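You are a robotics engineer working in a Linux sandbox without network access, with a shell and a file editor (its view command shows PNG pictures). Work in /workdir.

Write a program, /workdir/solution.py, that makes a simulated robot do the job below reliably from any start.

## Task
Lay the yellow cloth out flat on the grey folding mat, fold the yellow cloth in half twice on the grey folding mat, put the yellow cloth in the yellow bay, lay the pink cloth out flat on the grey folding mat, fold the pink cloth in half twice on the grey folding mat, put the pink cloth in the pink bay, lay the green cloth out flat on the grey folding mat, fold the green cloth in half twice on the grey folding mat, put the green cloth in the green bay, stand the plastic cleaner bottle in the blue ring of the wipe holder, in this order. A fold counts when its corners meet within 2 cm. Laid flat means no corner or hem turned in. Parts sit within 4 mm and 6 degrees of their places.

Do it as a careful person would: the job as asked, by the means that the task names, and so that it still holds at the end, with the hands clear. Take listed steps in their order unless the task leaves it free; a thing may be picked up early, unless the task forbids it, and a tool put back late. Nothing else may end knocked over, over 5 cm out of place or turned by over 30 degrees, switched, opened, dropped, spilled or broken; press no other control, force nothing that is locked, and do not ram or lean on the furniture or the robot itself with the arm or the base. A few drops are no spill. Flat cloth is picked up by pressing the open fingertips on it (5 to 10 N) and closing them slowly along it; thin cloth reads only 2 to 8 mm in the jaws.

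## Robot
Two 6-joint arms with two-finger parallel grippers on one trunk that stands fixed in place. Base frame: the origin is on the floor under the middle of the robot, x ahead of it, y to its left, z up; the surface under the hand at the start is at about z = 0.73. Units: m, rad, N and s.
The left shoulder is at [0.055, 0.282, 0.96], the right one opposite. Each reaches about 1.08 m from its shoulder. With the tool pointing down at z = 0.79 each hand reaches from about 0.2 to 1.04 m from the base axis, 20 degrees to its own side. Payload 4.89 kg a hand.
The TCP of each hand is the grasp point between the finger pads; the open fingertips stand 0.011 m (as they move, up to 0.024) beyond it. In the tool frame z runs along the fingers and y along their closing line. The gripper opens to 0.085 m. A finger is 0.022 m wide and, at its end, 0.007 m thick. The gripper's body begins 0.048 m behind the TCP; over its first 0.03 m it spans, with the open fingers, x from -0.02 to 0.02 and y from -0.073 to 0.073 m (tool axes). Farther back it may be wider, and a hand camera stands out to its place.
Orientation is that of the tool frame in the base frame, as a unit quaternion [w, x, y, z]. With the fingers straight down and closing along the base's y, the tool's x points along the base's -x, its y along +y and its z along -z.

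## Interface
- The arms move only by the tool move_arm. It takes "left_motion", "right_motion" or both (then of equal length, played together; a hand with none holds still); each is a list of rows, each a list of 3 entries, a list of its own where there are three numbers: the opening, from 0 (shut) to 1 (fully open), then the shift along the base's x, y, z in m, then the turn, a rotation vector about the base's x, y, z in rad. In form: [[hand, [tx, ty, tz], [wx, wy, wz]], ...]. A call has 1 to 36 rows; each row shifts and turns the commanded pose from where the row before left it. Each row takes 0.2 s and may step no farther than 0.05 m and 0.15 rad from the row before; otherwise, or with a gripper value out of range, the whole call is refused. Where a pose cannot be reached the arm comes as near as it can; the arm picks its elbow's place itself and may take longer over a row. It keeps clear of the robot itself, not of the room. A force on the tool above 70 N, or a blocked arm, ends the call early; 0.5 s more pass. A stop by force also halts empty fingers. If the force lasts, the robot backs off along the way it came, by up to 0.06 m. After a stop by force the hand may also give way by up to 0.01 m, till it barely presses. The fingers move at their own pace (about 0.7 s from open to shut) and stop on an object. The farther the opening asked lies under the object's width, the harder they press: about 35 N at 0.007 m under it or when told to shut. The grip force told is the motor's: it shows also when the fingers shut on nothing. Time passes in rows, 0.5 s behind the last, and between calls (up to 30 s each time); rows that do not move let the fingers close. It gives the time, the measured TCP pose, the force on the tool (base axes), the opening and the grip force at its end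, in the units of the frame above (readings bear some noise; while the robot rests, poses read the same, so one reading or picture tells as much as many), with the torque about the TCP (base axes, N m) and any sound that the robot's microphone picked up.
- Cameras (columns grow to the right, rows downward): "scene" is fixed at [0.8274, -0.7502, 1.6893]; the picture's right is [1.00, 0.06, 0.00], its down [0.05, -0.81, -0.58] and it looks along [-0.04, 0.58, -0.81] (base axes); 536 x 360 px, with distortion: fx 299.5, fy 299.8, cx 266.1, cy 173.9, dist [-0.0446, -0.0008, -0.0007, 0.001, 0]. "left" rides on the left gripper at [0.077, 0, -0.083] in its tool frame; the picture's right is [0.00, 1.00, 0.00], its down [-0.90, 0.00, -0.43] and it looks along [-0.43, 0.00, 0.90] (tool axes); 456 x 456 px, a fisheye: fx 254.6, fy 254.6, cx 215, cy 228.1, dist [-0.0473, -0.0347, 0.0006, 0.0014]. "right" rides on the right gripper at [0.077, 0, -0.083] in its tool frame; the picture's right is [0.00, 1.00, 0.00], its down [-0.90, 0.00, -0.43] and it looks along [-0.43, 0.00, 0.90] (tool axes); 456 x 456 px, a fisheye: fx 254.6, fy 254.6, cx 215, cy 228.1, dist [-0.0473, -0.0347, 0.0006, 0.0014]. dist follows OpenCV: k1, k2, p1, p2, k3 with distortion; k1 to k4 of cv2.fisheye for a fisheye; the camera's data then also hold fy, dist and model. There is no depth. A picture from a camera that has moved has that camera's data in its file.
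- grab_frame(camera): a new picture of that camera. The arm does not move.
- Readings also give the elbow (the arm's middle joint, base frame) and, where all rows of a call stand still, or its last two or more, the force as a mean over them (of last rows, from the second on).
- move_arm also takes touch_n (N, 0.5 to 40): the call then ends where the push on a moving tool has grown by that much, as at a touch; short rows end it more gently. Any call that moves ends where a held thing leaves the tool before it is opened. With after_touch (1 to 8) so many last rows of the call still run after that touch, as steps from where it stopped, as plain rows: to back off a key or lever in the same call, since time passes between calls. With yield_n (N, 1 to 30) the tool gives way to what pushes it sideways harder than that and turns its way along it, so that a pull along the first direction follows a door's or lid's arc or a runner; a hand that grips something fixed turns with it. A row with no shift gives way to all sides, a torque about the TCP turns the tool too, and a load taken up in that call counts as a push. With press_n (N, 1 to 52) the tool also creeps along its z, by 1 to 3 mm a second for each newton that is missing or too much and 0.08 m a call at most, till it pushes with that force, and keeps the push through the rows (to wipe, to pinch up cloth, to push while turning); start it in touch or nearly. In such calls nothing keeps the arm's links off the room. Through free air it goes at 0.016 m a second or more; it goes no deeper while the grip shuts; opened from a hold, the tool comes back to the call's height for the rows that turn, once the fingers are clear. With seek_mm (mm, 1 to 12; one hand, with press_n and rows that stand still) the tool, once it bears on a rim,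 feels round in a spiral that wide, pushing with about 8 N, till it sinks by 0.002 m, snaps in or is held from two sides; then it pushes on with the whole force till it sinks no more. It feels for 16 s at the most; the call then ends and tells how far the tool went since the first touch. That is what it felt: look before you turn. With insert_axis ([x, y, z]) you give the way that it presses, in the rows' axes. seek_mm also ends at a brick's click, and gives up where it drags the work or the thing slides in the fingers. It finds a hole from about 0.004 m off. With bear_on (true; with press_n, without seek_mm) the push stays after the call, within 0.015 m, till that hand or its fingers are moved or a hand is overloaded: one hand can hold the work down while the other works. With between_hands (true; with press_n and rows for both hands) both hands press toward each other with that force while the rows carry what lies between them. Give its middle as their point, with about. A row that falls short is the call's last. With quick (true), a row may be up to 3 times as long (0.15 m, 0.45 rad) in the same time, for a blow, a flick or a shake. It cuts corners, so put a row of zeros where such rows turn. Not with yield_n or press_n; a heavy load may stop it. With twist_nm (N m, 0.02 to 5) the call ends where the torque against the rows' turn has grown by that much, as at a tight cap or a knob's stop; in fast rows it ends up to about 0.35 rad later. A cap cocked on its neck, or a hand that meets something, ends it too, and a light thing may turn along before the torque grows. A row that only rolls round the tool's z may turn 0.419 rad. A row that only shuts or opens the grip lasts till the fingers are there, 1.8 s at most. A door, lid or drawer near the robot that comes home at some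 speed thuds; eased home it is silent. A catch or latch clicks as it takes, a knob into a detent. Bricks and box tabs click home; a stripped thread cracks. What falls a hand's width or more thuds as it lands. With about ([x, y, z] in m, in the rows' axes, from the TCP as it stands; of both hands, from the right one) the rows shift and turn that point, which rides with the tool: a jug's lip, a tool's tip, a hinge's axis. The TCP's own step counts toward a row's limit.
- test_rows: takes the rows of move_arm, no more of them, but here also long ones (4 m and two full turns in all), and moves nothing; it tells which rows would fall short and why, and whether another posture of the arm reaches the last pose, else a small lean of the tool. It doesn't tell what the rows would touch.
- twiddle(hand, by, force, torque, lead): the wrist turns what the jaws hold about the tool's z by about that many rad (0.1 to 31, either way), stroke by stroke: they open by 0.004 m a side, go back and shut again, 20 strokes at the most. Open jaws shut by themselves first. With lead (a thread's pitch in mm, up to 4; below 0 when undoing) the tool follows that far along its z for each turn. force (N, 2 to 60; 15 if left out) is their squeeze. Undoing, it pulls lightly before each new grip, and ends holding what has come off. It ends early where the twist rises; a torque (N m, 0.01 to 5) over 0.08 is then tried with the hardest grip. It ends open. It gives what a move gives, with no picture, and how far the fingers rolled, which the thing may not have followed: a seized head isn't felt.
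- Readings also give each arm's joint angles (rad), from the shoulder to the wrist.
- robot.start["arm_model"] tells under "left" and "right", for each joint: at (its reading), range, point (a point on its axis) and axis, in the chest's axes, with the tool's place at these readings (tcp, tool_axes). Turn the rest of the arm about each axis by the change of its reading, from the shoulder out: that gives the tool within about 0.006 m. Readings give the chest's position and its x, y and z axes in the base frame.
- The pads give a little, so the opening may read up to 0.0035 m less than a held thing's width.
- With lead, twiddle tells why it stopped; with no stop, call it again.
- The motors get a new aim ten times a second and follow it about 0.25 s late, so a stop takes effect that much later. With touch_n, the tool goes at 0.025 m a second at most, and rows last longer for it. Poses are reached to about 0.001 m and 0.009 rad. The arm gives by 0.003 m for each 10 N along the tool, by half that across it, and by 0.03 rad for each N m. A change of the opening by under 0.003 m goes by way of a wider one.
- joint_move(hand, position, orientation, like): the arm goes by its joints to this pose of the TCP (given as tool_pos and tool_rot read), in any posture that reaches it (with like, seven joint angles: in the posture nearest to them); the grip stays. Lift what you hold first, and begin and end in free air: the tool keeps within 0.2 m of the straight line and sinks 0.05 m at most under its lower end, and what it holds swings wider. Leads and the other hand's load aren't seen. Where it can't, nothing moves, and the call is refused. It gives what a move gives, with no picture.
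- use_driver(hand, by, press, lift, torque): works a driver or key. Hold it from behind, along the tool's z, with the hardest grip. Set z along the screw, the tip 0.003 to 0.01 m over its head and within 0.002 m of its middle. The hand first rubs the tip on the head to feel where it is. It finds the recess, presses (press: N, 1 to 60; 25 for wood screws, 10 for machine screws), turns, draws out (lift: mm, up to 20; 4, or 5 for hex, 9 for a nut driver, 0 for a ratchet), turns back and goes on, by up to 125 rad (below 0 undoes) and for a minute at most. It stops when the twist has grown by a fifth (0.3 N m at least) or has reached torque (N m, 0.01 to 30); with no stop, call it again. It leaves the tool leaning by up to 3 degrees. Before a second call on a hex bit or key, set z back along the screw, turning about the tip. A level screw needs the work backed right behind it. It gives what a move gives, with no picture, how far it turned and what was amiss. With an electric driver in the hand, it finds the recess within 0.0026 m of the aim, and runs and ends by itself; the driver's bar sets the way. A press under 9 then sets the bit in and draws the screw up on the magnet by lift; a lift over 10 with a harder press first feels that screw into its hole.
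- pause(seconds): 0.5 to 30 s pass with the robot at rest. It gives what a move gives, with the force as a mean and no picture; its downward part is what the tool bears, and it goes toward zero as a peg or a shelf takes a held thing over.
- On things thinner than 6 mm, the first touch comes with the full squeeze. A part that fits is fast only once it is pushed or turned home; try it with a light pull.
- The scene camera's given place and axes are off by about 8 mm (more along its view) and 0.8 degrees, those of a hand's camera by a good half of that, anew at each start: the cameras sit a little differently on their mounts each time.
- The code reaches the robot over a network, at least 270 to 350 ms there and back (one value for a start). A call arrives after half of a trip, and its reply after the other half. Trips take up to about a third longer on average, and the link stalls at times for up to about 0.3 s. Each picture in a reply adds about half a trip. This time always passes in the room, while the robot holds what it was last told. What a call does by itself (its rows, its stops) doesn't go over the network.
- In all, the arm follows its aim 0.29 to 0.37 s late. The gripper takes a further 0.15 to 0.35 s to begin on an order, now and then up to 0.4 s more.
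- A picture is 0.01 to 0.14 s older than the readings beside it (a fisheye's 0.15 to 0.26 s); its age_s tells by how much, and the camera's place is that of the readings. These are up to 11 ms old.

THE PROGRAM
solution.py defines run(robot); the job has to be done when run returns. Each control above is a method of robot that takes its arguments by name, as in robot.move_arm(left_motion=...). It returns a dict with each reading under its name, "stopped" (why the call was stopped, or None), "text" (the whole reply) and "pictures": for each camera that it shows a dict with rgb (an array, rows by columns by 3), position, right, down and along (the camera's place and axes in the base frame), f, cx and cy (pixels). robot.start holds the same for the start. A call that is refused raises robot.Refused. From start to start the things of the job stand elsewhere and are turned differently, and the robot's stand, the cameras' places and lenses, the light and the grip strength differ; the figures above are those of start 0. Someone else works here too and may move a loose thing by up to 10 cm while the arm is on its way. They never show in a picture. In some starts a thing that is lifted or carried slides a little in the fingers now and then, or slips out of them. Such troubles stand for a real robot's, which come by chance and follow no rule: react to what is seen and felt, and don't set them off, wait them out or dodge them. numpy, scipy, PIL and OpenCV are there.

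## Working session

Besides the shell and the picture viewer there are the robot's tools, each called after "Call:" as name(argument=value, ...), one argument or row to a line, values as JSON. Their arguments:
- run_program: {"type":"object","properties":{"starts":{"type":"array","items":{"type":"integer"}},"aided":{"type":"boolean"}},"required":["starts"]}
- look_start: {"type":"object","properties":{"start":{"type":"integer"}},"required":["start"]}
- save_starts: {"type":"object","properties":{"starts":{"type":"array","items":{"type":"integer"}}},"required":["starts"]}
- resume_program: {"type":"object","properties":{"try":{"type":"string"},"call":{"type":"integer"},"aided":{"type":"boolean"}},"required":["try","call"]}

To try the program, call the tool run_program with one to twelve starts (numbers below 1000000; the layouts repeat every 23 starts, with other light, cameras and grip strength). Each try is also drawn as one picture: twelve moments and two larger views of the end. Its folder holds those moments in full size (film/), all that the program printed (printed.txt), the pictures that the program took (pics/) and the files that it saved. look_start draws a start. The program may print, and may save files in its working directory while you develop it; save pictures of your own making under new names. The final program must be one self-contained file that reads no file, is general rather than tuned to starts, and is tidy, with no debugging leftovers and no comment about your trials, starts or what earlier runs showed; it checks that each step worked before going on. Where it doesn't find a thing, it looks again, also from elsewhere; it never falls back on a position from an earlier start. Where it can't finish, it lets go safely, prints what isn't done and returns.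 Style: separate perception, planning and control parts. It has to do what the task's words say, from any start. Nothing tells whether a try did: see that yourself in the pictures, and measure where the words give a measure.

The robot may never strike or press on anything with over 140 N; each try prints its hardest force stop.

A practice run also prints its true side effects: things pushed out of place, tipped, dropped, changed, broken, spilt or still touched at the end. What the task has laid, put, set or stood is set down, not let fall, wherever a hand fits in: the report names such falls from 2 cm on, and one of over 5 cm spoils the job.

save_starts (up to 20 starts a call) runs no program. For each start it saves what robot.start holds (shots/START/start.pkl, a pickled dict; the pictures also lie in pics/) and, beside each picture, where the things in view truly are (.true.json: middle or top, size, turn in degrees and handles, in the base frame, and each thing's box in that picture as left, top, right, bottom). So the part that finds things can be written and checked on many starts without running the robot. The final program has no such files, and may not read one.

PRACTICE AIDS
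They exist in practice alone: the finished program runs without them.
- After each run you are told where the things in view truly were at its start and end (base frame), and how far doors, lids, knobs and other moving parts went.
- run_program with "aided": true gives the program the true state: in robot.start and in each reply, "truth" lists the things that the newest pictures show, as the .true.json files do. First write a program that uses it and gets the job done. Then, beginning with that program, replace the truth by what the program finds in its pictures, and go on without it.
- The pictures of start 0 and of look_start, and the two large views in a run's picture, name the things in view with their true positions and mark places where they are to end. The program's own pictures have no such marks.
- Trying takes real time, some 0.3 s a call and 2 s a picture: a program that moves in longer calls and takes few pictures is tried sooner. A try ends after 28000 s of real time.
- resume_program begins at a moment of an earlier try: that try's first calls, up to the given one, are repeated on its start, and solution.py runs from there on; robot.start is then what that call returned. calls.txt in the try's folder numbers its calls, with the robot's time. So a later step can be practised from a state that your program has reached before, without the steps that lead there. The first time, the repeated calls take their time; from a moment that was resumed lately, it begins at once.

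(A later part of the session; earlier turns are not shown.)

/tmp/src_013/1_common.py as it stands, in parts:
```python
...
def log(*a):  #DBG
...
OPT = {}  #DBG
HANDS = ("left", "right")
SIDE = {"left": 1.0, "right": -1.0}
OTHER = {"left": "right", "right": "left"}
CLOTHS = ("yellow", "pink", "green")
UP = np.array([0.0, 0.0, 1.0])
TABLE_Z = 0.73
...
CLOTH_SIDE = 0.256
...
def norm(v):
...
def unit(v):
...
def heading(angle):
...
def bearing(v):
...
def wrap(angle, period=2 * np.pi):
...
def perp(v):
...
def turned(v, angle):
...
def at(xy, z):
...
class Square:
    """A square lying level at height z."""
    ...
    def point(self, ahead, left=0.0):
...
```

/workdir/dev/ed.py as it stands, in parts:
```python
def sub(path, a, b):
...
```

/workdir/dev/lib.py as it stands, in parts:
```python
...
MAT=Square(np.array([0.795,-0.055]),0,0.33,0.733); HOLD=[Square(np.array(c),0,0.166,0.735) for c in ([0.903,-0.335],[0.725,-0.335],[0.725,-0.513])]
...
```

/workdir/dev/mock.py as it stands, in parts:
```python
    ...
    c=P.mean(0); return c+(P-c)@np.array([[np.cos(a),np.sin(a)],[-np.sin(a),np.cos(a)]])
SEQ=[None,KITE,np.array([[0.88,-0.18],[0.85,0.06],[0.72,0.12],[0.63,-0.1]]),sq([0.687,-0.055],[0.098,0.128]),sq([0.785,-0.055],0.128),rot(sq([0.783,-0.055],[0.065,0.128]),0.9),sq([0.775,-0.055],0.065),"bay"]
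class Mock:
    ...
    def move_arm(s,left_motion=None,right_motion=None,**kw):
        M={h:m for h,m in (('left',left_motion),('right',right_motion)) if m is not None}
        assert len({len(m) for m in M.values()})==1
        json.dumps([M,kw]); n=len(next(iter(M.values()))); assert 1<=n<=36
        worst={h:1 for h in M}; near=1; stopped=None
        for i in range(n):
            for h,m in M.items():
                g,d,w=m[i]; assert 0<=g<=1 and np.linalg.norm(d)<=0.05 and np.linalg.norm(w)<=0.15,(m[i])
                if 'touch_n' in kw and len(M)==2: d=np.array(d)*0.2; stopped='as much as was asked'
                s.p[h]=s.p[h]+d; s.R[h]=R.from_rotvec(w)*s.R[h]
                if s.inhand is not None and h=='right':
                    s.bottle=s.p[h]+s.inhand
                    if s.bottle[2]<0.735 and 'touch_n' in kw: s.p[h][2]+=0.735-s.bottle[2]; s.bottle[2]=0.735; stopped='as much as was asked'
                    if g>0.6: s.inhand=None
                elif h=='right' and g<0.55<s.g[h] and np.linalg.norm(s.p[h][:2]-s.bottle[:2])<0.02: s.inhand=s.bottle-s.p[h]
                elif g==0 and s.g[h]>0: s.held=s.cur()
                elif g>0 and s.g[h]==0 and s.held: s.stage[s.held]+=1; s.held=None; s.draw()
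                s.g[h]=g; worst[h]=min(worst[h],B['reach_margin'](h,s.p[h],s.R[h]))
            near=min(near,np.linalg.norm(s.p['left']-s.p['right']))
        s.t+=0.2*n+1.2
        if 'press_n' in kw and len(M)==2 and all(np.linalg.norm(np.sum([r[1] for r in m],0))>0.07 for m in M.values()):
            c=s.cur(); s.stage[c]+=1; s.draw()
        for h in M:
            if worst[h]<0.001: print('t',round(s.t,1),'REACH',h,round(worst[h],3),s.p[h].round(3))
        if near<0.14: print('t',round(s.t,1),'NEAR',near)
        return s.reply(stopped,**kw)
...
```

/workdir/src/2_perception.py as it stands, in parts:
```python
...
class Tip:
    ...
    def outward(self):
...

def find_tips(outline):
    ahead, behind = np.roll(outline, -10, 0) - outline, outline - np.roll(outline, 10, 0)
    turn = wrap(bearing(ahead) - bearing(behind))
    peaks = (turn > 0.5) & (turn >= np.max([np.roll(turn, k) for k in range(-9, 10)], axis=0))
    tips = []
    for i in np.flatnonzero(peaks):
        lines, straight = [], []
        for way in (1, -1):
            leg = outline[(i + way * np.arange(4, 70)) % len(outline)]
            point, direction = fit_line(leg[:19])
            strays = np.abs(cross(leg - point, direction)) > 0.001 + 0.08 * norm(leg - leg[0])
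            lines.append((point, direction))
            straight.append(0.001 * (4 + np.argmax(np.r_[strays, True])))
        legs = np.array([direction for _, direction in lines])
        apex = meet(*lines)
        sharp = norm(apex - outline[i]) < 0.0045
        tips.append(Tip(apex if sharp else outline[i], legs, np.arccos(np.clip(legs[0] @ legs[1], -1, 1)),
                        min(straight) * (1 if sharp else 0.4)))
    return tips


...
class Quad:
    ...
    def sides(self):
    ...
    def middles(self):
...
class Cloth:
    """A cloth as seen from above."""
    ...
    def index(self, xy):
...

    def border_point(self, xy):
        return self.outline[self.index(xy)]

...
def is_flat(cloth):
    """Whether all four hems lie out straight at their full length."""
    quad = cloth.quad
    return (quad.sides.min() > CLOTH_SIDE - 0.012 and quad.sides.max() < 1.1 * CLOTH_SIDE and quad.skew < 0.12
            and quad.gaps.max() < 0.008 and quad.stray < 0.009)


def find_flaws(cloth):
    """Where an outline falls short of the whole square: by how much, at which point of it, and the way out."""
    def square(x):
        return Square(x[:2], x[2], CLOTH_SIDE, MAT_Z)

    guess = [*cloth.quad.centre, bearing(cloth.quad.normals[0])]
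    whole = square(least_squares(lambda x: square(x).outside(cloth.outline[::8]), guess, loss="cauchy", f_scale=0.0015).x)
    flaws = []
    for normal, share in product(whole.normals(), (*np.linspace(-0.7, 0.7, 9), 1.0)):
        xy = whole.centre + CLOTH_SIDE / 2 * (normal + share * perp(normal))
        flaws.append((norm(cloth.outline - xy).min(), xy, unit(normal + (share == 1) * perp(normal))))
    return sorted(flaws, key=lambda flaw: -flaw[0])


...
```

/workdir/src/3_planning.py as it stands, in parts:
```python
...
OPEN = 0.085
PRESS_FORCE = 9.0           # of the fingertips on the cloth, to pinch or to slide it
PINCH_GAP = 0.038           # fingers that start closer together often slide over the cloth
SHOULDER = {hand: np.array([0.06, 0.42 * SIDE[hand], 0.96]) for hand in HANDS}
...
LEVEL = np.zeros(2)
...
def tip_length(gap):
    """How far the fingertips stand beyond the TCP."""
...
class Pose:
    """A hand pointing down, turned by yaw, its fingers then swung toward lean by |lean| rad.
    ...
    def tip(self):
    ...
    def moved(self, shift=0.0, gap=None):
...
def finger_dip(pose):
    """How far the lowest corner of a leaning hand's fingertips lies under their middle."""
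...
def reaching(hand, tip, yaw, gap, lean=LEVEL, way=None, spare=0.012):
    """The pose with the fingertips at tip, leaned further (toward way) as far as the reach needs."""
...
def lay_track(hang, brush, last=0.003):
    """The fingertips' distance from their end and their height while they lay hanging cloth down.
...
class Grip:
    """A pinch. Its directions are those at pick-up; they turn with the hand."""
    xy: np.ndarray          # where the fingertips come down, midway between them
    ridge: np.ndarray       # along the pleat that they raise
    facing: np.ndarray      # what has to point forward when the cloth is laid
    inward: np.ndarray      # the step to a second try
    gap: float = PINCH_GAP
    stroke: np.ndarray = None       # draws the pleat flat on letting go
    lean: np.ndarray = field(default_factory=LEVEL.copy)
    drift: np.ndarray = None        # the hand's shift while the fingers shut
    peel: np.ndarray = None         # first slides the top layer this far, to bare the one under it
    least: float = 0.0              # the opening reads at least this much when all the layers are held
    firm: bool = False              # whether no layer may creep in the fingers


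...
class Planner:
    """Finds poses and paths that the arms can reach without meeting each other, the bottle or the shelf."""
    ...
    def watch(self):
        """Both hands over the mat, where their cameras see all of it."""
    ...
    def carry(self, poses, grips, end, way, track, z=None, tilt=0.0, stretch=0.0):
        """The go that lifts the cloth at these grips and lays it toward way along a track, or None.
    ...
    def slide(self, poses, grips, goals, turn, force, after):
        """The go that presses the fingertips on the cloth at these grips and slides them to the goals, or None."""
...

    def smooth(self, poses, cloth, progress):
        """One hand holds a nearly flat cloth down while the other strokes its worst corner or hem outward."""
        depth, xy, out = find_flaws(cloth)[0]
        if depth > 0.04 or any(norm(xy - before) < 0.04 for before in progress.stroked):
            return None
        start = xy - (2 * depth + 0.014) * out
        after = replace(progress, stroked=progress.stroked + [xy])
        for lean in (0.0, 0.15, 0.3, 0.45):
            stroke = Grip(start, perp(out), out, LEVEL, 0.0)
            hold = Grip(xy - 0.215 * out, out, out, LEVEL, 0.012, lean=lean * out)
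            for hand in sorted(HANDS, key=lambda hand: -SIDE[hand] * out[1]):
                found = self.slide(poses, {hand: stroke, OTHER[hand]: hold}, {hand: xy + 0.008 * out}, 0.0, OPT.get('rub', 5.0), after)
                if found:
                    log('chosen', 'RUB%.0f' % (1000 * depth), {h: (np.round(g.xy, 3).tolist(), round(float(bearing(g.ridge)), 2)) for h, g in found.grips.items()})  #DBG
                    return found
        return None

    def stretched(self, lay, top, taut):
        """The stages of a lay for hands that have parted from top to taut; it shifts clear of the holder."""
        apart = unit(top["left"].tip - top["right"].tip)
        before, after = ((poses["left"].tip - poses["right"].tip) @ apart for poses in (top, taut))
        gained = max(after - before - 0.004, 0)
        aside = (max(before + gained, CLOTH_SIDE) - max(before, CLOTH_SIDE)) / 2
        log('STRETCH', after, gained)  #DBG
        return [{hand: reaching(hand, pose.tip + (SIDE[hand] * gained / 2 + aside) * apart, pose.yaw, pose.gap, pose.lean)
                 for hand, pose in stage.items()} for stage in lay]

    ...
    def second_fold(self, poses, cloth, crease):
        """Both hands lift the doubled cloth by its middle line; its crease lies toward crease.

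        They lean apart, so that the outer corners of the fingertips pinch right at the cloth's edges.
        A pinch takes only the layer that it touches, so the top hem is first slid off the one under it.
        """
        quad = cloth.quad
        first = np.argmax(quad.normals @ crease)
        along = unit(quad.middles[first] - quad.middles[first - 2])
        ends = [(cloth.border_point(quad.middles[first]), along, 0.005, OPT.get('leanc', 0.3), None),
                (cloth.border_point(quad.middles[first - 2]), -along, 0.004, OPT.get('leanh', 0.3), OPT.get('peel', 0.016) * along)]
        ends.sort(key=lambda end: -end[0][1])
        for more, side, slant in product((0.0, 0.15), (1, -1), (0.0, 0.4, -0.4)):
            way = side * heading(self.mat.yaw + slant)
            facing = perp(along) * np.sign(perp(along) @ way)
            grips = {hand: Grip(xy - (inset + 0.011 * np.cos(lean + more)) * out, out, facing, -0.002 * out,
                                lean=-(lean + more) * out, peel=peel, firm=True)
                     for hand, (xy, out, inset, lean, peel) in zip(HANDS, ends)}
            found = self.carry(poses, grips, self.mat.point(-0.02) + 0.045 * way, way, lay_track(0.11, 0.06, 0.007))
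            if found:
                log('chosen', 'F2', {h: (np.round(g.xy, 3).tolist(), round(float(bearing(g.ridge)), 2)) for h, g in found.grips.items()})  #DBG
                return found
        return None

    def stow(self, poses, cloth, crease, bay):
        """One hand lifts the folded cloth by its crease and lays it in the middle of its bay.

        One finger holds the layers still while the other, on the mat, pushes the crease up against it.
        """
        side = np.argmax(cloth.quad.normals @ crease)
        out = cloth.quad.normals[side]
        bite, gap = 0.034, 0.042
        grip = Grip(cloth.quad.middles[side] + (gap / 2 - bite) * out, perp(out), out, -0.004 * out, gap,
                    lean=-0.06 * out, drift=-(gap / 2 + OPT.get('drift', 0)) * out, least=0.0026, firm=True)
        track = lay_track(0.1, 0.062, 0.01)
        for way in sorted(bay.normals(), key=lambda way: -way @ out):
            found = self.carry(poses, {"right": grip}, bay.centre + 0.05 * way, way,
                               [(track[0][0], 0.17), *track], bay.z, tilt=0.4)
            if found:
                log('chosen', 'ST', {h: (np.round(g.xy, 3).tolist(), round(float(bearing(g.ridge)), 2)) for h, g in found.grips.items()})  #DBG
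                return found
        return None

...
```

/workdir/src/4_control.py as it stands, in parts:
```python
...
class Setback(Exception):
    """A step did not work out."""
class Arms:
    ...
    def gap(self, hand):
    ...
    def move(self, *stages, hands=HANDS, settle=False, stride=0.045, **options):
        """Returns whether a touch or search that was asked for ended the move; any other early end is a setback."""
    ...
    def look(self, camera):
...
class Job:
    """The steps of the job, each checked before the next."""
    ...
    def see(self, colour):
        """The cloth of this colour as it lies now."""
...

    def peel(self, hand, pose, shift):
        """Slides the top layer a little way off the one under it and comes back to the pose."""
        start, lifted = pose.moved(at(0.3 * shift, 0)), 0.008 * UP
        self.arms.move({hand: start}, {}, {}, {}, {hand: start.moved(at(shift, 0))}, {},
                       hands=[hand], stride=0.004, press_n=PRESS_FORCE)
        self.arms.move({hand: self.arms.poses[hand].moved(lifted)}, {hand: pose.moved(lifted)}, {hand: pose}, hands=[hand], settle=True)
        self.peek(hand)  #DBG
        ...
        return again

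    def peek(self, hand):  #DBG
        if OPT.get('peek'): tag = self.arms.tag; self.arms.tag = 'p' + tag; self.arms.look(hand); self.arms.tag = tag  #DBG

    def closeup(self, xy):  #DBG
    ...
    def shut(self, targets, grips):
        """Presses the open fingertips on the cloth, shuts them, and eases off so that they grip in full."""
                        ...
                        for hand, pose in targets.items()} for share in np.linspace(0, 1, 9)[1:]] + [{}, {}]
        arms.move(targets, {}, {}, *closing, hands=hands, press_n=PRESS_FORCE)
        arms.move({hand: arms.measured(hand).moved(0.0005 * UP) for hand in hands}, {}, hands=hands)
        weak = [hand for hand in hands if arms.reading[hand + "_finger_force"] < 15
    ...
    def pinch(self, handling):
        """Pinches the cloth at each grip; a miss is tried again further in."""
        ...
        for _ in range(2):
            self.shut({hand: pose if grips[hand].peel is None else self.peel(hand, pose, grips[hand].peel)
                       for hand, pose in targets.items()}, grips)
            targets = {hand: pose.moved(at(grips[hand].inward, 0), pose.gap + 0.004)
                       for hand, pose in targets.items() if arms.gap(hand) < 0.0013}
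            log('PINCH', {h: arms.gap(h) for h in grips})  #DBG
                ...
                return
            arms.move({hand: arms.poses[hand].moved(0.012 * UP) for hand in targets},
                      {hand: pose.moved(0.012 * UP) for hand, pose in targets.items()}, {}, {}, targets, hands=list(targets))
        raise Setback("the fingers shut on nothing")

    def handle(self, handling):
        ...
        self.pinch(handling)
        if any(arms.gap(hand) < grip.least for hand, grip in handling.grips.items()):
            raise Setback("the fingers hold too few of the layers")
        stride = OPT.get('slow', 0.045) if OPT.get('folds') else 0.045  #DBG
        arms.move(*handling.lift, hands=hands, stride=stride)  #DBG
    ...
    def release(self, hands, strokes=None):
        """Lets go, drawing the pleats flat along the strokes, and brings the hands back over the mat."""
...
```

```bash
cd /workdir; for k in 36 38 45; do awk '/chosen ST/{f=1} f{print} /STOWED/{if(f){exit}}' runs/014_start$k/log.txt | cut -c1-190 | grep -v "^     left" | head -16; done; cat dev/guard.py dev/ed.py; sed -n 80,120p dev/mock.py
```

```text
chosen ST {'right': ([0.827, -0.055], 1.62)}
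t 273.6 real 763 rows 17 {} []
     right [0.8295, -0.056, 0.7594] err [0.7, -0.6, -0.0] yaw 1.62 lean 0.06 F [0.0, 0.0, 0.0] gap 0.0426 0.0
t 277.2 real 781 rows 13 {'press_n': 9.0} []
     right [0.8028, -0.0569, 0.7599] err [2.0, -0.1, 0.5] yaw 1.62 lean 0.06 F [5.3, -0.8, 8.1] gap 0.0064 7.4
t 279.4 real 789 rows 2 {} []
     right [0.8016, -0.0565, 0.7599] err [-1.2, 0.4, -0.5] yaw 1.62 lean 0.06 F [1.9, 0.0, 4.2] gap 0.0028 38.1
PINCH {'right': 0.0028}
t 283.2 real 805 rows 14 {} []
     right [0.7913, -0.3386, 0.9264] err [-1.2, -0.8, -3.0] yaw 1.57 lean 0.06 F [0.3, -0.4, -0.2] gap 0.0028 38.2
t 286.1 real 818 rows 9 {} []
     right [0.9519, -0.3369, 0.766] err [-2.2, -0.1, -3.5] yaw 1.57 lean 0.05 F [0.5, 0.2, 1.3] gap 0.0028 37.2
t 291.4 real 826 rows 21 {} []
     right [0.8025, -0.1649, 0.9724] err [-3.0, 1.0, -3.6] yaw 0.00 lean 0.00 F [-0.5, 0.3, 0.0] gap 0.0854 0.2
t 294.7 real 828 rows 11 {} []
     right [0.9628, -0.3383, 0.8308] err [-0.3, -0.8, -0.2] yaw 0.00 lean 0.00 F [-0.4, -0.5, -0.2] gap 0.0854 0.0
chosen ST {'right': ([0.818, -0.047], 1.61)}
t 408.9 real 1159 rows 16 {} []
     right [0.8198, -0.0474, 0.7618] err [0.6, -0.1, 2.4] yaw -1.53 lean 0.06 F [0.1, 0.1, 0.0] gap 0.0426 0.0
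t 412.5 real 1185 rows 13 {'press_n': 9.0} []
     right [0.793, -0.0493, 0.7599] err [1.8, -0.8, 0.5] yaw -1.53 lean 0.06 F [5.9, 0.1, 7.2] gap 0.0032 23.5
t 413.9 real 1196 rows 2 {} []
     right [0.7929, -0.0494, 0.76] err [-0.1, -0.1, -0.4] yaw -1.52 lean 0.04 F [3.7, 1.6, 4.7] gap 0.0032 24.2
PINCH {'right': 0.0032}
t 418.8 real 1224 rows 19 {} []
     right [0.8984, -0.4453, 0.9272] err [-2.4, -1.7, -2.2] yaw 0.00 lean 0.06 F [0.9, 1.1, -0.2] gap 0.0032 23.5
t 421.6 real 1244 rows 9 {} []
     right [0.8979, -0.2729, 0.7665] err [-2.9, -0.6, -3.1] yaw 0.00 lean 0.46 F [0.6, -0.4, 0.7] gap 0.0032 23.6
t 426.2 real 1256 rows 18 {} []
     right [0.8, -0.1618, 0.9743] err [-3.1, 1.8, -1.7] yaw 0.00 lean 0.00 F [-0.2, -0.4, 0.2] gap 0.0853 0.0
t 429.4 real 1259 rows 11 {} []
     right [0.9619, -0.3345, 0.8293] err [1.1, -1.5, -1.7] yaw 0.00 lean 0.00 F [0.2, 0.0, 0.3] gap 0.0853 0.1
chosen ST {'right': ([0.819, -0.05], 1.57)}
t 245.0 real 712 rows 17 {} []
     right [0.8211, -0.0505, 0.7589] err [0.8, -0.8, -0.5] yaw 1.57 lean 0.06 F [0.2, 0.0, 0.1] gap 0.0424 0.0
t 248.7 real 730 rows 13 {'press_n': 9.0} []
     right [0.8021, -0.0497, 0.7612] err [2.8, -0.0, 1.8] yaw 1.57 lean 0.06 F [6.2, -0.6, 9.1] gap 0.0073 16.2
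t 250.1 real 737 rows 2 {} []
     right [0.8015, -0.0503, 0.7639] err [-0.6, -0.6, 2.2] yaw 1.57 lean 0.06 F [3.6, 0.6, 6.8] gap 0.0058 13.6
t 252.2 real 747 rows 4 {} []
     right [0.7999, -0.0494, 0.7615] err [-2.2, 0.3, -1.4] yaw 1.57 lean 0.06 F [0.6, 1.5, 2.8] gap 0.0044 20.7
PINCH {'right': 0.0044}
t 256.0 real 766 rows 14 {} []
     right [0.7872, -0.3369, 0.9273] err [-4.5, -0.0, -2.1] yaw 1.57 lean 0.06 F [0.2, -0.9, -0.3] gap 0.0039 20.6
t 258.8 real 784 rows 9 {} []
     right [0.9488, -0.3357, 0.7663] err [-4.4, 0.5, -3.2] yaw 1.57 lean 0.05 F [0.6, 0.6, 0.3] gap 0.0044 21.2
t 264.1 real 795 rows 21 {} []
     right [0.8022, -0.1665, 0.9727] err [-2.7, -0.4, -3.3] yaw 0.00 lean 0.00 F [0.1, -0.3, -1.1] gap 0.0851 0.0

_run = run
def run(robot):
    import traceback
    try: _run(robot)
    except Exception as e:
        log(traceback.format_exc()); print('EXC', repr(e)[:100])
def sub(path, a, b):
    s=open(path).read(); assert s.count(a)==1,(path,a[:80],s.count(a)); open(path,'w').write(s.replace(a,b))
K='/workdir/src/1_common.py'; P='/workdir/src/2_perception.py'; L='/workdir/src/3_planning.py'; C='/workdir/src/4_control.py'
        cyl([0.903,-0.513],0.035,0.735,0.77,(25,85,150)); b=s.bottle; cyl(b,0.025,b[2],b[2]+0.1,(200,200,200)); cyl(b,0.0125,b[2]+0.11,b[2]+0.132,(200,50,15))
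        pic['rgb']=im
        return dict(pictures={camera:pic},stopped=None,text='')
if __name__=='__main__':
    d='/tmp/mock'; shutil.rmtree(d,ignore_errors=True); os.makedirs(d); os.chdir(d)
    m=Mock(int(sys.argv[1]))
    runpy.run_path('/workdir/solution.py')['run'](m); print('t',round(m.t),m.stage,m.bottle.round(3))
    if os.path.exists('log.txt'):
        L=open('log.txt').read()
        if 'Traceback' in L: print(L[L.index('Traceback'):])
        print(''.join(l for l in L.splitlines(True) if 'SETBACK' in l),end='')
```

```bash
cd /workdir; cp -r src /tmp/src_014; cat > /tmp/e1.py <<'EOF'
exec(open('/workdir/dev/ed.py').read())
# --- flatness
sub(P,'''    def border_point(self, xy):
''','''    def is_blunt(self, corner):
        """Whether the outline turns too gently near this corner for its tip to lie out flat."""
        return outline_turns(self.outline, 11).take(self.index(corner) + np.arange(-20, 21), mode="wrap").max() < 0.95

    def border_point(self, xy):
''')
sub(P,'''def find_tips(outline):
    ahead, behind = np.roll(outline, -10, 0) - outline, outline - np.roll(outline, 10, 0)
    turn = wrap(bearing(ahead) - bearing(behind))
''','''def outline_turns(outline, span):
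    """The angle between the chords that reach so many points back and ahead from each point."""
    return wrap(bearing(np.roll(outline, -span, 0) - outline) - bearing(outline - np.roll(outline, span, 0)))


def find_tips(outline):
    turn = outline_turns(outline, 10)
''')
sub(P,'''quad.sides.max() < 1.1 * CLOTH_SIDE and quad.skew < 0.12
            and quad.gaps.max() < 0.008 and quad.stray < 0.009)''','''quad.sides.max() < 1.1 * CLOTH_SIDE and quad.skew < 0.08
            and quad.gaps.max() < 0.008 and quad.stray < 0.009 and not any(map(cloth.is_blunt, quad.corners)))''')
sub(P,'''def find_flaws(cloth):
    """Where an outline falls short of the whole square: by how much, at which point of it, and the way out."""''','''def find_flaw(cloth):
    """Where an outline falls most short of the whole square: by how much, at which point, and the normals there."""''')
sub(P,'''        flaws.append((norm(cloth.outline - xy).min(), xy, unit(normal + (share == 1) * perp(normal))))
    return sorted(flaws, key=lambda flaw: -flaw[0])
''','''        depth = norm(cloth.outline - xy).min()
        if share == 1:
            flaws.append((max(depth, 0.011 * cloth.is_blunt(xy)), xy, [normal, perp(normal)]))
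        else:
            flaws.append((depth, xy, [normal]))
    return max(flaws, key=lambda flaw: flaw[0])
''')
# --- rub
s=open(L).read(); a=s.index('    def smooth(self'); b=s.index('    def stretched(self')
s=s[:a]+'''    def smooth(self, poses, cloth, progress):
        """One hand holds a nearly flat cloth down while the other strokes its worst corner or hem outward.

        The stroke runs along the weave, which doesn't stretch. It can't undo what lies tucked under the far hem.
        """
        depth, xy, normals = find_flaw(cloth)
        ahead = heading(self.mat.yaw)
        tried = any(norm(xy - before) < 0.04 for before in progress.stroked)
        if tried or depth > 0.04 or max(normal @ ahead for normal in normals) > 0.7:
            return None
        after = replace(progress, stroked=progress.stroked + [xy])
        out, *aside = sorted(normals, key=lambda normal: abs(normal @ ahead))
        end = xy - 0.011 * sum(aside)
        stroke = Grip(end - ((1.4 if aside else 2) * depth + 0.016) * out, perp(out), out, LEVEL, 0.0)
        for lean, hand in product((0.0, 0.15, 0.3, 0.45), sorted(HANDS, key=lambda hand: -SIDE[hand] * out[1])):
            hold = Grip(end - 0.225 * out - 0.006 * sum(aside), out, out, LEVEL, 0.012, lean=lean * out)
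            found = self.slide(poses, {hand: stroke, OTHER[hand]: hold}, {hand: end + 0.008 * out}, 0.0, STROKE_FORCE, after)
            if found:
                log('chosen', 'RUB%.0f' % (1000 * depth), {h: (np.round(g.xy, 3).tolist(), round(float(bearing(g.ridge)), 2)) for h, g in found.grips.items()})  #DBG
                return found
        return None

'''+s[b:]
open(L,'w').write(s)
sub(L,'''PINCH_GAP = 0.038 ''','''STROKE_FORCE = 3.5          # to smooth it
PINCH_GAP = 0.038 ''')
# --- second fold
sub(L,'''    least: float = 0.0              #''','''    least: float = 0.0013           #''')
sub(L,'''        ends = [(cloth.border_point(quad.middles[first]), along, 0.005, OPT.get('leanc', 0.3), None),
                (cloth.border_point(quad.middles[first - 2]), -along, 0.004, OPT.get('leanh', 0.3), OPT.get('peel', 0.016) * along)]
        ends.sort(key=lambda end: -end[0][1])
        for more, side, slant in product((0.0, 0.15), (1, -1), (0.0, 0.4, -0.4)):
            way = side * heading(self.mat.yaw + slant)
            facing = perp(along) * np.sign(perp(along) @ way)
            grips = {hand: Grip(xy - (inset + 0.011 * np.cos(lean + more)) * out, out, facing, -0.002 * out,
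                                lean=-(lean + more) * out, peel=peel, firm=True)
                     for hand, (xy, out, inset, lean, peel) in zip(HANDS, ends)}
''','''        ends = [(cloth.border_point(quad.middles[first]) - 0.005 * along, along, {}),
                (cloth.border_point(quad.middles[first - 2]) + 0.004 * along, -along,
                 {"peel": OPT.get('peel', 0.024) * along, "least": 0.0027})]
        ends.sort(key=lambda end: -end[0][1])
        for lean, side, slant in product((0.3, 0.45), (1, -1), (0.0, 0.4, -0.4)):
            way = side * heading(self.mat.yaw + slant)
            facing = perp(along) * np.sign(perp(along) @ way)
            grips = {hand: Grip(xy - 0.011 * np.cos(lean) * out, out, facing, -0.002 * out, lean=-lean * out, firm=True, **more)
                     for hand, (xy, out, more) in zip(HANDS, ends)}
''')
sub(L,'''        A pinch takes only the layer that it touches, so the top hem is first slid off the one under it.
''','')
sub(L,"# first slides the top layer this far, to bare the one under it","# to take two loose layers, the top one is slid this far and back")
s=open(C).read(); a=s.index('    def peel(self'); b=s.index('    def peek(self')
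s=s[:a]+'''    def nest(self, hand, targets, shift):
        """Readies two loose layers for one pinch, which by itself takes only the top one; returns the pose for it.

        The fingertips slide the top layer back, raise a ridge in the one under it and slide the top one over that.
        """
        arms, pose, lifted, narrow = self.arms, targets[hand], 0.016 * UP, 0.022
        pinned = list(targets) if OPT.get('pin', True) else [hand]
        start = pose.moved(at(0.0055 * unit(shift), 0))
        arms.move({hand: start}, {}, {}, {}, {hand: start.moved(at(shift, 0))}, {}, hands=pinned, stride=0.004, press_n=PRESS_FORCE)
        arms.move({hand: arms.poses[hand].moved(lifted / 2)}, {hand: pose.moved(lifted / 2)}, {hand: pose}, hands=[hand], settle=True)
        self.peek(hand)  #DBG
        arms.move({hand: pose}, {}, {}, {hand: pose.moved(gap=0.012)}, hands=[hand], press_n=PRESS_FORCE)
        behind = start.moved(at(shift, 0), narrow)
        arms.move({hand: arms.poses[hand].moved(lifted / 4)}, {hand: pose.moved(lifted, narrow)}, {},
                  {hand: behind.moved(lifted)}, {hand: behind}, hands=[hand], settle=True)
        self.peek(hand)  #DBG
        arms.move({}, {}, {}, {hand: start.moved(gap=narrow)}, {}, hands=[hand], stride=0.004, press_n=6)
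        self.peek(hand)  #DBG
        return replace(start, pos=at(start.pos, arms.poses[hand].pos[2]), gap=narrow)

'''+s[b:]
open(C,'w').write(s)
sub(C,'''            self.shut({hand: pose if grips[hand].peel is None else self.peel(hand, pose, grips[hand].peel)
                       for hand, pose in targets.items()}, grips)
''','''            nested = {hand: self.nest(hand, targets, grips[hand].peel) for hand in targets if grips[hand].peel is not None}
            self.shut({**targets, **nested}, grips)
''')
sub(C,"if arms.gap(hand) < 0.0013}","if arms.gap(hand) < grips[hand].least}")
sub(C,'''        raise Setback("the fingers shut on nothing")''','''        raise Setback("the fingers did not get hold of the cloth")''')
sub(C,'''        if any(arms.gap(hand) < grip.least for hand, grip in handling.grips.items()):
            raise Setback("the fingers hold too few of the layers")
''','')
EOF
python3 /tmp/e1.py; grep -n "find_flaws" -r src dev | head; cat dev/t_rub.py | head -30
```

```text
dev/t_rub.py:17:        ims.append(im); lab.append(f'{k} {tag} {type(go).__name__[0]} {find_flaws(cl)[0][0]*1000:.0f} {dt:.1f}s')
exec(open('/workdir/dev/lib.py').read())
BAYS=dict(zip(CLOTHS,HOLD)); plan=Planner(); plan.mat=MAT; plan.bays=BAYS; plan.brink=0.204; plan.cap=np.array([1.03,-0.1,0.852])
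run='013'; ims=[]; lab=[]; step=0.0015
for d in sorted(glob.glob(f'/workdir/runs/{run}_start*')):
    k=d.split('start')[-1]; B=re.split(r'\n(?=MODE)',logtext(run,k))
    for i,b in enumerate(B[:-1]):
        if 'chosen TOW' not in b: continue
        m=re.search(r'SEE (\w+) area \S+ centre (\[.*?\])',B[i+1])
        if not m or 'FOLDS None' not in B[i+1]: continue
        tag=m.group(1); V=[load(f) for f in files(run,k,tag) if 'scene' not in f][-2:]; c=np.array(eval(m.group(2)))
        cl=find_cloth(V,{x[0]:x for x in CLOTHS}[tag[0]],Grid(c,0.22,0.001),0.733,BAYS)
        t=time.time(); go=plan.flatten(plan.watch(),cl,Progress(towed=True)); dt=time.time()-t
        D=Grid(c,0.15,step); im=ortho(V[0],D)
        if isinstance(go,Slide):
            for h,g in go.grips.items(): cv2.circle(im,tuple(D.pixels(g.xy).astype(int)),4,(255,0,0) if h=='left' else (0,0,255),1)
            for h,p in go.goal.items(): cv2.line(im,tuple(D.pixels(go.grips[h].xy).astype(int)),tuple(D.pixels(p.tip[:2]).astype(int)),(0,0,0),1)
        ims.append(im); lab.append(f'{k} {tag} {type(go).__name__[0]} {find_flaws(cl)[0][0]*1000:.0f} {dt:.1f}s')
save(ims,9,lab)
for M in (dict(leanh=0.1,leanc=0.5),dict(leanh=0.3,leanc=0.3)):
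    OPT.update(M)
    for a in (0.9,0.7,-0.9):
        sq=Square(np.array([0.783,-0.055]),a,0.128,0)
        P=np.array([sq.point(x,y) for x,y in ((0.064,0.128),(-0.064,0.128),(-0.064,-0.128),(0.064,-0.128))])
        O=np.vstack([np.linspace(p,q,int(norm(p-q)*1000),endpoint=False) for p,q in zip(P,np.roll(P,-1,0))])
        go=plan.second_fold(plan.watch(),Cloth(O,[],np.zeros(len(O)),[]),-heading(a))
        print(M,a,go and {h:round(float(norm(g.lean)),2) for h,g in go.grips.items()},go and go.way.round(2))
```

```bash
cd /workdir; cat > /tmp/e2.py <<'EOF'
exec(open('/workdir/dev/ed.py').read())
sub(C,'''            arms.move({hand: arms.poses[hand].moved(0.012 * UP) for hand in targets},
                      {hand: pose.moved(0.012 * UP) for hand, pose in targets.items()}, {}, {}, targets, hands=list(targets))
''','''            opened = {hand: arms.poses[hand].moved(0.002 * UP, 0.02) for hand in targets}
            arms.move(opened, {}, {hand: pose.moved(0.012 * UP) for hand, pose in opened.items()},
                      {hand: pose.moved(0.012 * UP) for hand, pose in targets.items()}, {}, targets, hands=list(targets))
''')
sub(C,'''        arms.move(targets, {}, {}, *closing, hands=hands, press_n=PRESS_FORCE)
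''','''        if OPT.get('scoop'): closing = [{'right': p} for p in OPT['scoop'](targets['right'])] + [{}, {}]  #DBG
        arms.move(targets, {}, {}, *closing, hands=hands, press_n=OPT.get('press', PRESS_FORCE))  #DBG
#FINAL        arms.move(targets, {}, {}, *closing, hands=hands, press_n=PRESS_FORCE)
''')
sub(L,"drift=-(gap / 2 + OPT.get('drift', 0)) * out","drift=-gap / 2 * out")
EOF
python3 /tmp/e2.py
cat > dev/x15.py <<'EOF'

def scoop(pose, out, step):
    still, floor = pose.tip - pose.gap / 2 * at(out, 0), pose.tip[2] - finger_dip(pose)
    for gap in np.linspace(pose.gap, 0, 9)[1:]:
        lean = min(step / (gap + 0.007), 0.4)
        new = Pose(pose.pos, pose.yaw, gap, -lean * out)
        yield new.moved(at(still[:2] + gap / 2 * np.cos(lean) * out, floor + finger_dip(new)) - new.tip)

VAR = dict(A=dict(bite=.034), B=dict(bite=.034, step=.003), C=dict(bite=.018, step=.003), D=dict(bite=.05, step=.003),
           E=dict(bite=.034, step=.003, first=True), F=dict(across=True), G=dict(bite=.034, step=.002, press=22.0), H=dict(bite=.026, step=.005))
def practice(job, cloth, crease, middle, name, stroke):
    plan, arms, v = job.plan, job.arms, VAR[name]
    q = cloth.quad; side = np.argmax(q.normals @ crease)
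    if v.get('first'): side = max(((side + 1) % 4, (side - 1) % 4), key=lambda k: q.normals[k] @ (middle - q.centre))
    out = q.normals[side]; edge = cloth.border_point(q.middles[side])
    if v.get('across'):
        grip = Grip(edge - 0.0155 * out, out, out, -0.002 * out, lean=-0.3 * out, firm=True); reachout = 0.058
    else:
        bite = v['bite']; gap = max(bite + 0.008, 0.03); reachout = 0.064 - 0.4 * bite
        lean = v['step'] / (gap + 0.007) if 'step' in v else 0.06
        grip = Grip(edge + (gap / 2 - bite) * out, perp(out), out, -0.004 * out, gap, lean=-lean * out, drift=-gap / 2 * out, firm=True)
        if 'step' in v: OPT['scoop'] = lambda pose: scoop(pose, out, v['step'])
    OPT['press'] = v.get('press', 9.0)
    way = max(plan.mat.normals()[[0, 2]], key=lambda w: w @ out); track = lay_track(0.1, 0.062, 0.01)
    park = plan.park
    try:
        for dy in (0.16, 0.19, 0.22):
            view = reaching('left', at(plan.mat.centre - 0.04 * way + [0, dy], TABLE_Z + 0.07), -np.pi / 2, OPEN, np.array([0, -0.7]))
            plan.park = lambda hand: view if hand == 'left' else park(hand)
            go = plan.carry(arms.poses, {'right': grip}, plan.mat.centre + reachout * way, way, [(track[0][0], 0.17), *track], plan.mat.z, tilt=0.4)
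            if go: break
        plan.park = park
        if not go: raise Setback('no practice plan')
        log('PRACTICE', arms.tag, name, stroke, out, way)
        tag = arms.tag
        def shot(kind, hands): arms.tag = kind + tag; [arms.look(h) for h in hands]; arms.tag = tag
        job.pinch(go); shot('s1', HANDS)
    finally:
        plan.park = park; OPT.pop('scoop', 0); OPT.pop('press')
    arms.move(*go.lift, {}, {}, hands=['right'], stride=0.035); shot('s2', ['left'])
    arms.move(*go.lay, hands=['right'], stride=0.035); shot('s3', ['left'])
    if stroke:
        pose = arms.poses['right']; flat = replace(pose, lean=LEVEL); flat = flat.moved(at(pose.tip, plan.mat.z + 0.005) - flat.tip)
        g = 0.044 if v.get('across') else v['bite'] + 0.008; mid = LEVEL if v.get('across') else -g / 2 * way
        arms.move({'right': flat}, hands=['right'])
        arms.move({}, {}, *[{'right': flat.moved(at(s * mid, 0) + (tip_length(0) - tip_length(s * g)) * flat.axis, s * g)} for s in (0.25, 0.4, 0.55, 0.7, 0.85, 1)], {}, {},
                  hands=['right'], press_n=6)
        p = arms.poses['right']; job.go(plan.watch(), [{'right': p.moved(0.01 * UP)}, {'right': p.moved(0.08 * UP)}])
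    else:
        job.release(['right'])
    turn = wrap(bearing(way) - bearing(out))
    return turned(crease, turn), plan.mat.centre + turned(middle - q.centre, turn)

_job, _folds = run, Job.folds_of
def run(robot):
    k = int(round(robot.start['pictures']['scene']['f'] * 100))
    rng = np.random.default_rng(k + 3); t0 = time.time(); order = []
    def vary():
        OPT.update(hem='L', slow=0.035, pin=bool(rng.random() < 0.7), peel=float(rng.choice([0.02, 0.024, 0.028])))
        log('MODE', {k: v for k, v in OPT.items() if not callable(v)})
    def cap(folds):
        if time.time() - t0 > 2500 and folds is None: raise KeyboardInterrupt
    def folds_of(job, cloth, progress):
        folds = _folds(job, cloth, progress)
        if folds == 2:
            base, colour = job.arms.tag, {c[0]: c for c in CLOTHS}[job.arms.tag[0]]; OPT['peek'] = False
            for n in range(1, 7):
                if time.time() - t0 > 2900: raise KeyboardInterrupt
                if not order: order.extend(rng.permutation(list(VAR)))
                job.arms.tag = '%sx%d' % (base, n)
                progress.crease, progress.middle = practice(job, cloth, progress.crease, progress.middle, str(order.pop()), bool(rng.random() < 0.4))
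                cloth.__dict__.update(job.see(colour).__dict__); job.closeup(cloth.quad.centre)
                if not 0.7 < cloth.area / 0.128 ** 2 < 1.35: break
            job.arms.tag = base
        return folds
    Job.folds_of = folds_of
    OPT.update(vary=vary, cap=cap)
    try: _job(robot)
    except KeyboardInterrupt: print('time cap')
EOF
python3 dev/build.py dev/x15.py; sed -i 's/SEQ=\[None/SEQ=[None/' dev/mock.py; python3 dev/mock.py 3 | grep -v NEAR | tail -20; grep -c PRACTICE /tmp/mock/log.txt
```

```text
1899 lines
t 181.5 REACH right -0.023 [ 0.832 -0.055  0.761]
t 183.1 REACH right -0.023 [ 0.832 -0.055  0.763]
t 187.5 REACH right -0.009 [ 0.692 -0.055  0.929]
Stopped, as the yellow cloth would not lie as it should. Not done: the yellow cloth is not folded and in its bay; the pink cloth is not folded and in its bay; the green cloth is not folded and in its bay; the bottle is not in its ring.
t 1408 {'pink': 7, 'green': 31, 'yellow': 7} [ 1.048 -0.154  0.73 ]
SETBACK no practice plan
1
```

```bash
cd /workdir; cat > /tmp/e3.py <<'EOF'
exec(open('/workdir/dev/ed.py').read())
sub(L,"product((0.3, 0.45), (1, -1), (0.0, 0.4, -0.4))","product((0.3, 0.45), (-1, 1), (0.0, 0.4, -0.4))")
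sub(L,'''        for way in sorted(bay.normals(), key=lambda way: -way @ out):
''','''        ways = [way for way in bay.normals() if way @ heading(self.mat.yaw) > -0.7]     # the bottle stands beyond the bays
        for way in sorted(ways, key=lambda way: -way @ out):
''')
EOF
python3 /tmp/e3.py
cat > dev/t_f2.py <<'EOF'
exec(open('/workdir/dev/lib.py').read())
BAYS=dict(zip(CLOTHS,HOLD)); plan=Planner(); plan.mat=MAT; plan.bays=BAYS; plan.brink=0.204; plan.cap=np.array([1.03,-0.1,0.852])
def rect(c,a,hx,hy):
    sq=Square(np.array(c),a,0.128,0)
    P=np.array([sq.point(x,y) for x,y in ((hx,hy),(-hx,hy),(-hx,-hy),(hx,-hy))])
    O=np.vstack([np.linspace(p,q,int(norm(p-q)*1000),endpoint=False) for p,q in zip(P,np.roll(P,-1,0))])
    return Cloth(O,[],np.zeros(len(O)),[])
if __name__=='__main__':
  for a in (0.9,0.7,-0.9):
    go=plan.second_fold(plan.watch(),rect([0.783,-0.055],a,0.064,0.128),-heading(a))
    print(a,go and {h:round(float(norm(g.lean)),2) for h,g in go.grips.items()},go and go.way.round(2),[{h:round(float(norm(p.lean)),2) for h,p in s.items()} for s in go.lift+go.lay])
  for c,bay in BAYS.items():
    for s in (1,-1):
        go=plan.stow(plan.watch(),rect([0.775,-0.055],0,0.064,0.064),s*heading(0),bay); print(c,s,go and go.way.round(2),go and [round(p['right'].yaw,2) for p in go.lift])
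EOF
python3 dev/t_f2.py
```

```text
0.9 {'left': 0.3, 'right': 0.3} [-1. -0.] [{'left': 0.3, 'right': 0.3}, {'left': 0.3, 'right': 0.3}, {'left': 0.31, 'right': 0.3}, {'left': 0.32, 'right': 0.3}, {'left': 0.3, 'right': 0.3}, {'left': 0.3, 'right': 0.3}, {'left': 0.3, 'right': 0.3}]
0.7 {'left': 0.3, 'right': 0.3} [-1. -0.] [{'left': 0.28, 'right': 0.3}, {'left': 0.29, 'right': 0.3}, {'left': 0.31, 'right': 0.3}, {'left': 0.32, 'right': 0.3}, {'left': 0.3, 'right': 0.3}, {'left': 0.3, 'right': 0.3}, {'left': 0.3, 'right': 0.3}]
-0.9 {'left': 0.3, 'right': 0.3} [-1. -0.] [{'left': 0.3, 'right': 0.3}, {'left': 0.3, 'right': 0.3}, {'left': 0.3, 'right': 0.3}, {'left': 0.32, 'right': 0.3}, {'left': 0.3, 'right': 0.3}, {'left': 0.3, 'right': 0.3}, {'left': 0.3, 'right': 0.3}]
yellow 1 [1. 0.] [np.float64(1.57), np.float64(1.57)]
yellow -1 [-0. -1.] [np.float64(-1.57), np.float64(-1.02), np.float64(-0.47), np.float64(0.0)]
pink 1 [1. 0.] [np.float64(1.57), np.float64(1.57)]
pink -1 [-0. -1.] [np.float64(-1.57), np.float64(-1.02), np.float64(-0.47), np.float64(0.0)]
green 1 [1. 0.] [np.float64(1.57), np.float64(1.57)]
green -1 [-0. -1.] [np.float64(-1.57), np.float64(-1.02), np.float64(-0.47), np.float64(0.0)]
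```

```bash
cd /workdir; python3 dev/build.py dev/x15.py; python3 - <<'EOF'
import re,subprocess
s=open('/workdir/dev/mock.py').read()
# practice stows leave the drawn cloth as it is
s=s.replace("elif g>0 and s.g[h]==0 and s.held: s.stage[s.held]+=1;","elif g>0 and s.g[h]==0 and s.held: s.stage[s.held]+=(s.stage[s.held]!=6 or s.p[h][1]<-0.23);")
open('/workdir/dev/mock.py','w').write(s)
EOF
python3 dev/mock.py 3 | grep -v NEAR | tail -20; grep PRACTICE /tmp/mock/log.txt
```

```text
1900 lines
t 353.6 REACH right -0.007 [ 0.815 -0.054  0.761]
t 355.2 REACH right -0.007 [ 0.815 -0.054  0.763]
All three cloths lie folded in their bays, and the bottle stands in its ring.
t 1212 {'pink': np.int64(7), 'green': np.int64(7), 'yellow': np.int64(7)} [ 0.902 -0.513  0.735]
PRACTICE y6x1 C False [-1.0, -0.0] [-1.0, 0.0002]
PRACTICE y6x2 H True [-1.0, 0.0] [-1.0, 0.0002]
PRACTICE y6x3 E True [0.0013, -1.0] [1.0, -0.0002]
PRACTICE y6x4 G True [0.0013, -1.0] [1.0, -0.0002]
PRACTICE y6x5 A True [0.9999, -0.011] [1.0, -0.0002]
PRACTICE y6x6 B True [0.9999, -0.011] [1.0, -0.0002]
PRACTICE p13x1 F False [-1.0, 0.0] [-1.0, 0.0002]
PRACTICE p13x2 D True [-1.0, -0.0] [-1.0, 0.0002]
PRACTICE p13x3 B True [-1.0, -0.0] [-1.0, 0.0002]
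PRACTICE p13x4 F False [-1.0, -0.0] [-1.0, 0.0002]
PRACTICE p13x5 A True [-1.0, -0.0] [-1.0, 0.0002]
PRACTICE p13x6 E False [0.0014, -1.0] [1.0, -0.0002]
PRACTICE g20x1 D False [-1.0, 0.0] [-1.0, 0.0002]
PRACTICE g20x2 H True [-1.0, -0.0] [-1.0, 0.0002]
PRACTICE g20x3 C False [-1.0, -0.0] [-1.0, 0.0002]
PRACTICE g20x4 G True [-1.0, -0.0] [-1.0, 0.0002]
PRACTICE g20x5 C False [-1.0, -0.0] [-1.0, 0.0002]
PRACTICE g20x6 H True [-1.0, -0.0] [-1.0, 0.0002]
```

```bash
cd /workdir; sed -i 's/way = max(plan.mat.normals()\[\[0, 2\]\], key=lambda w: w @ out)/way = plan.mat.normals()[2]/' dev/x15.py; python3 dev/build.py dev/x15.py; python3 dev/mock.py 5 | grep -v NEAR | tail
```

```text
1900 lines
All three cloths lie folded in their bays, and the bottle stands in its ring.
t 1208 {'pink': np.int64(7), 'green': np.int64(7), 'yellow': np.int64(7)} [ 0.903 -0.513  0.735]
```

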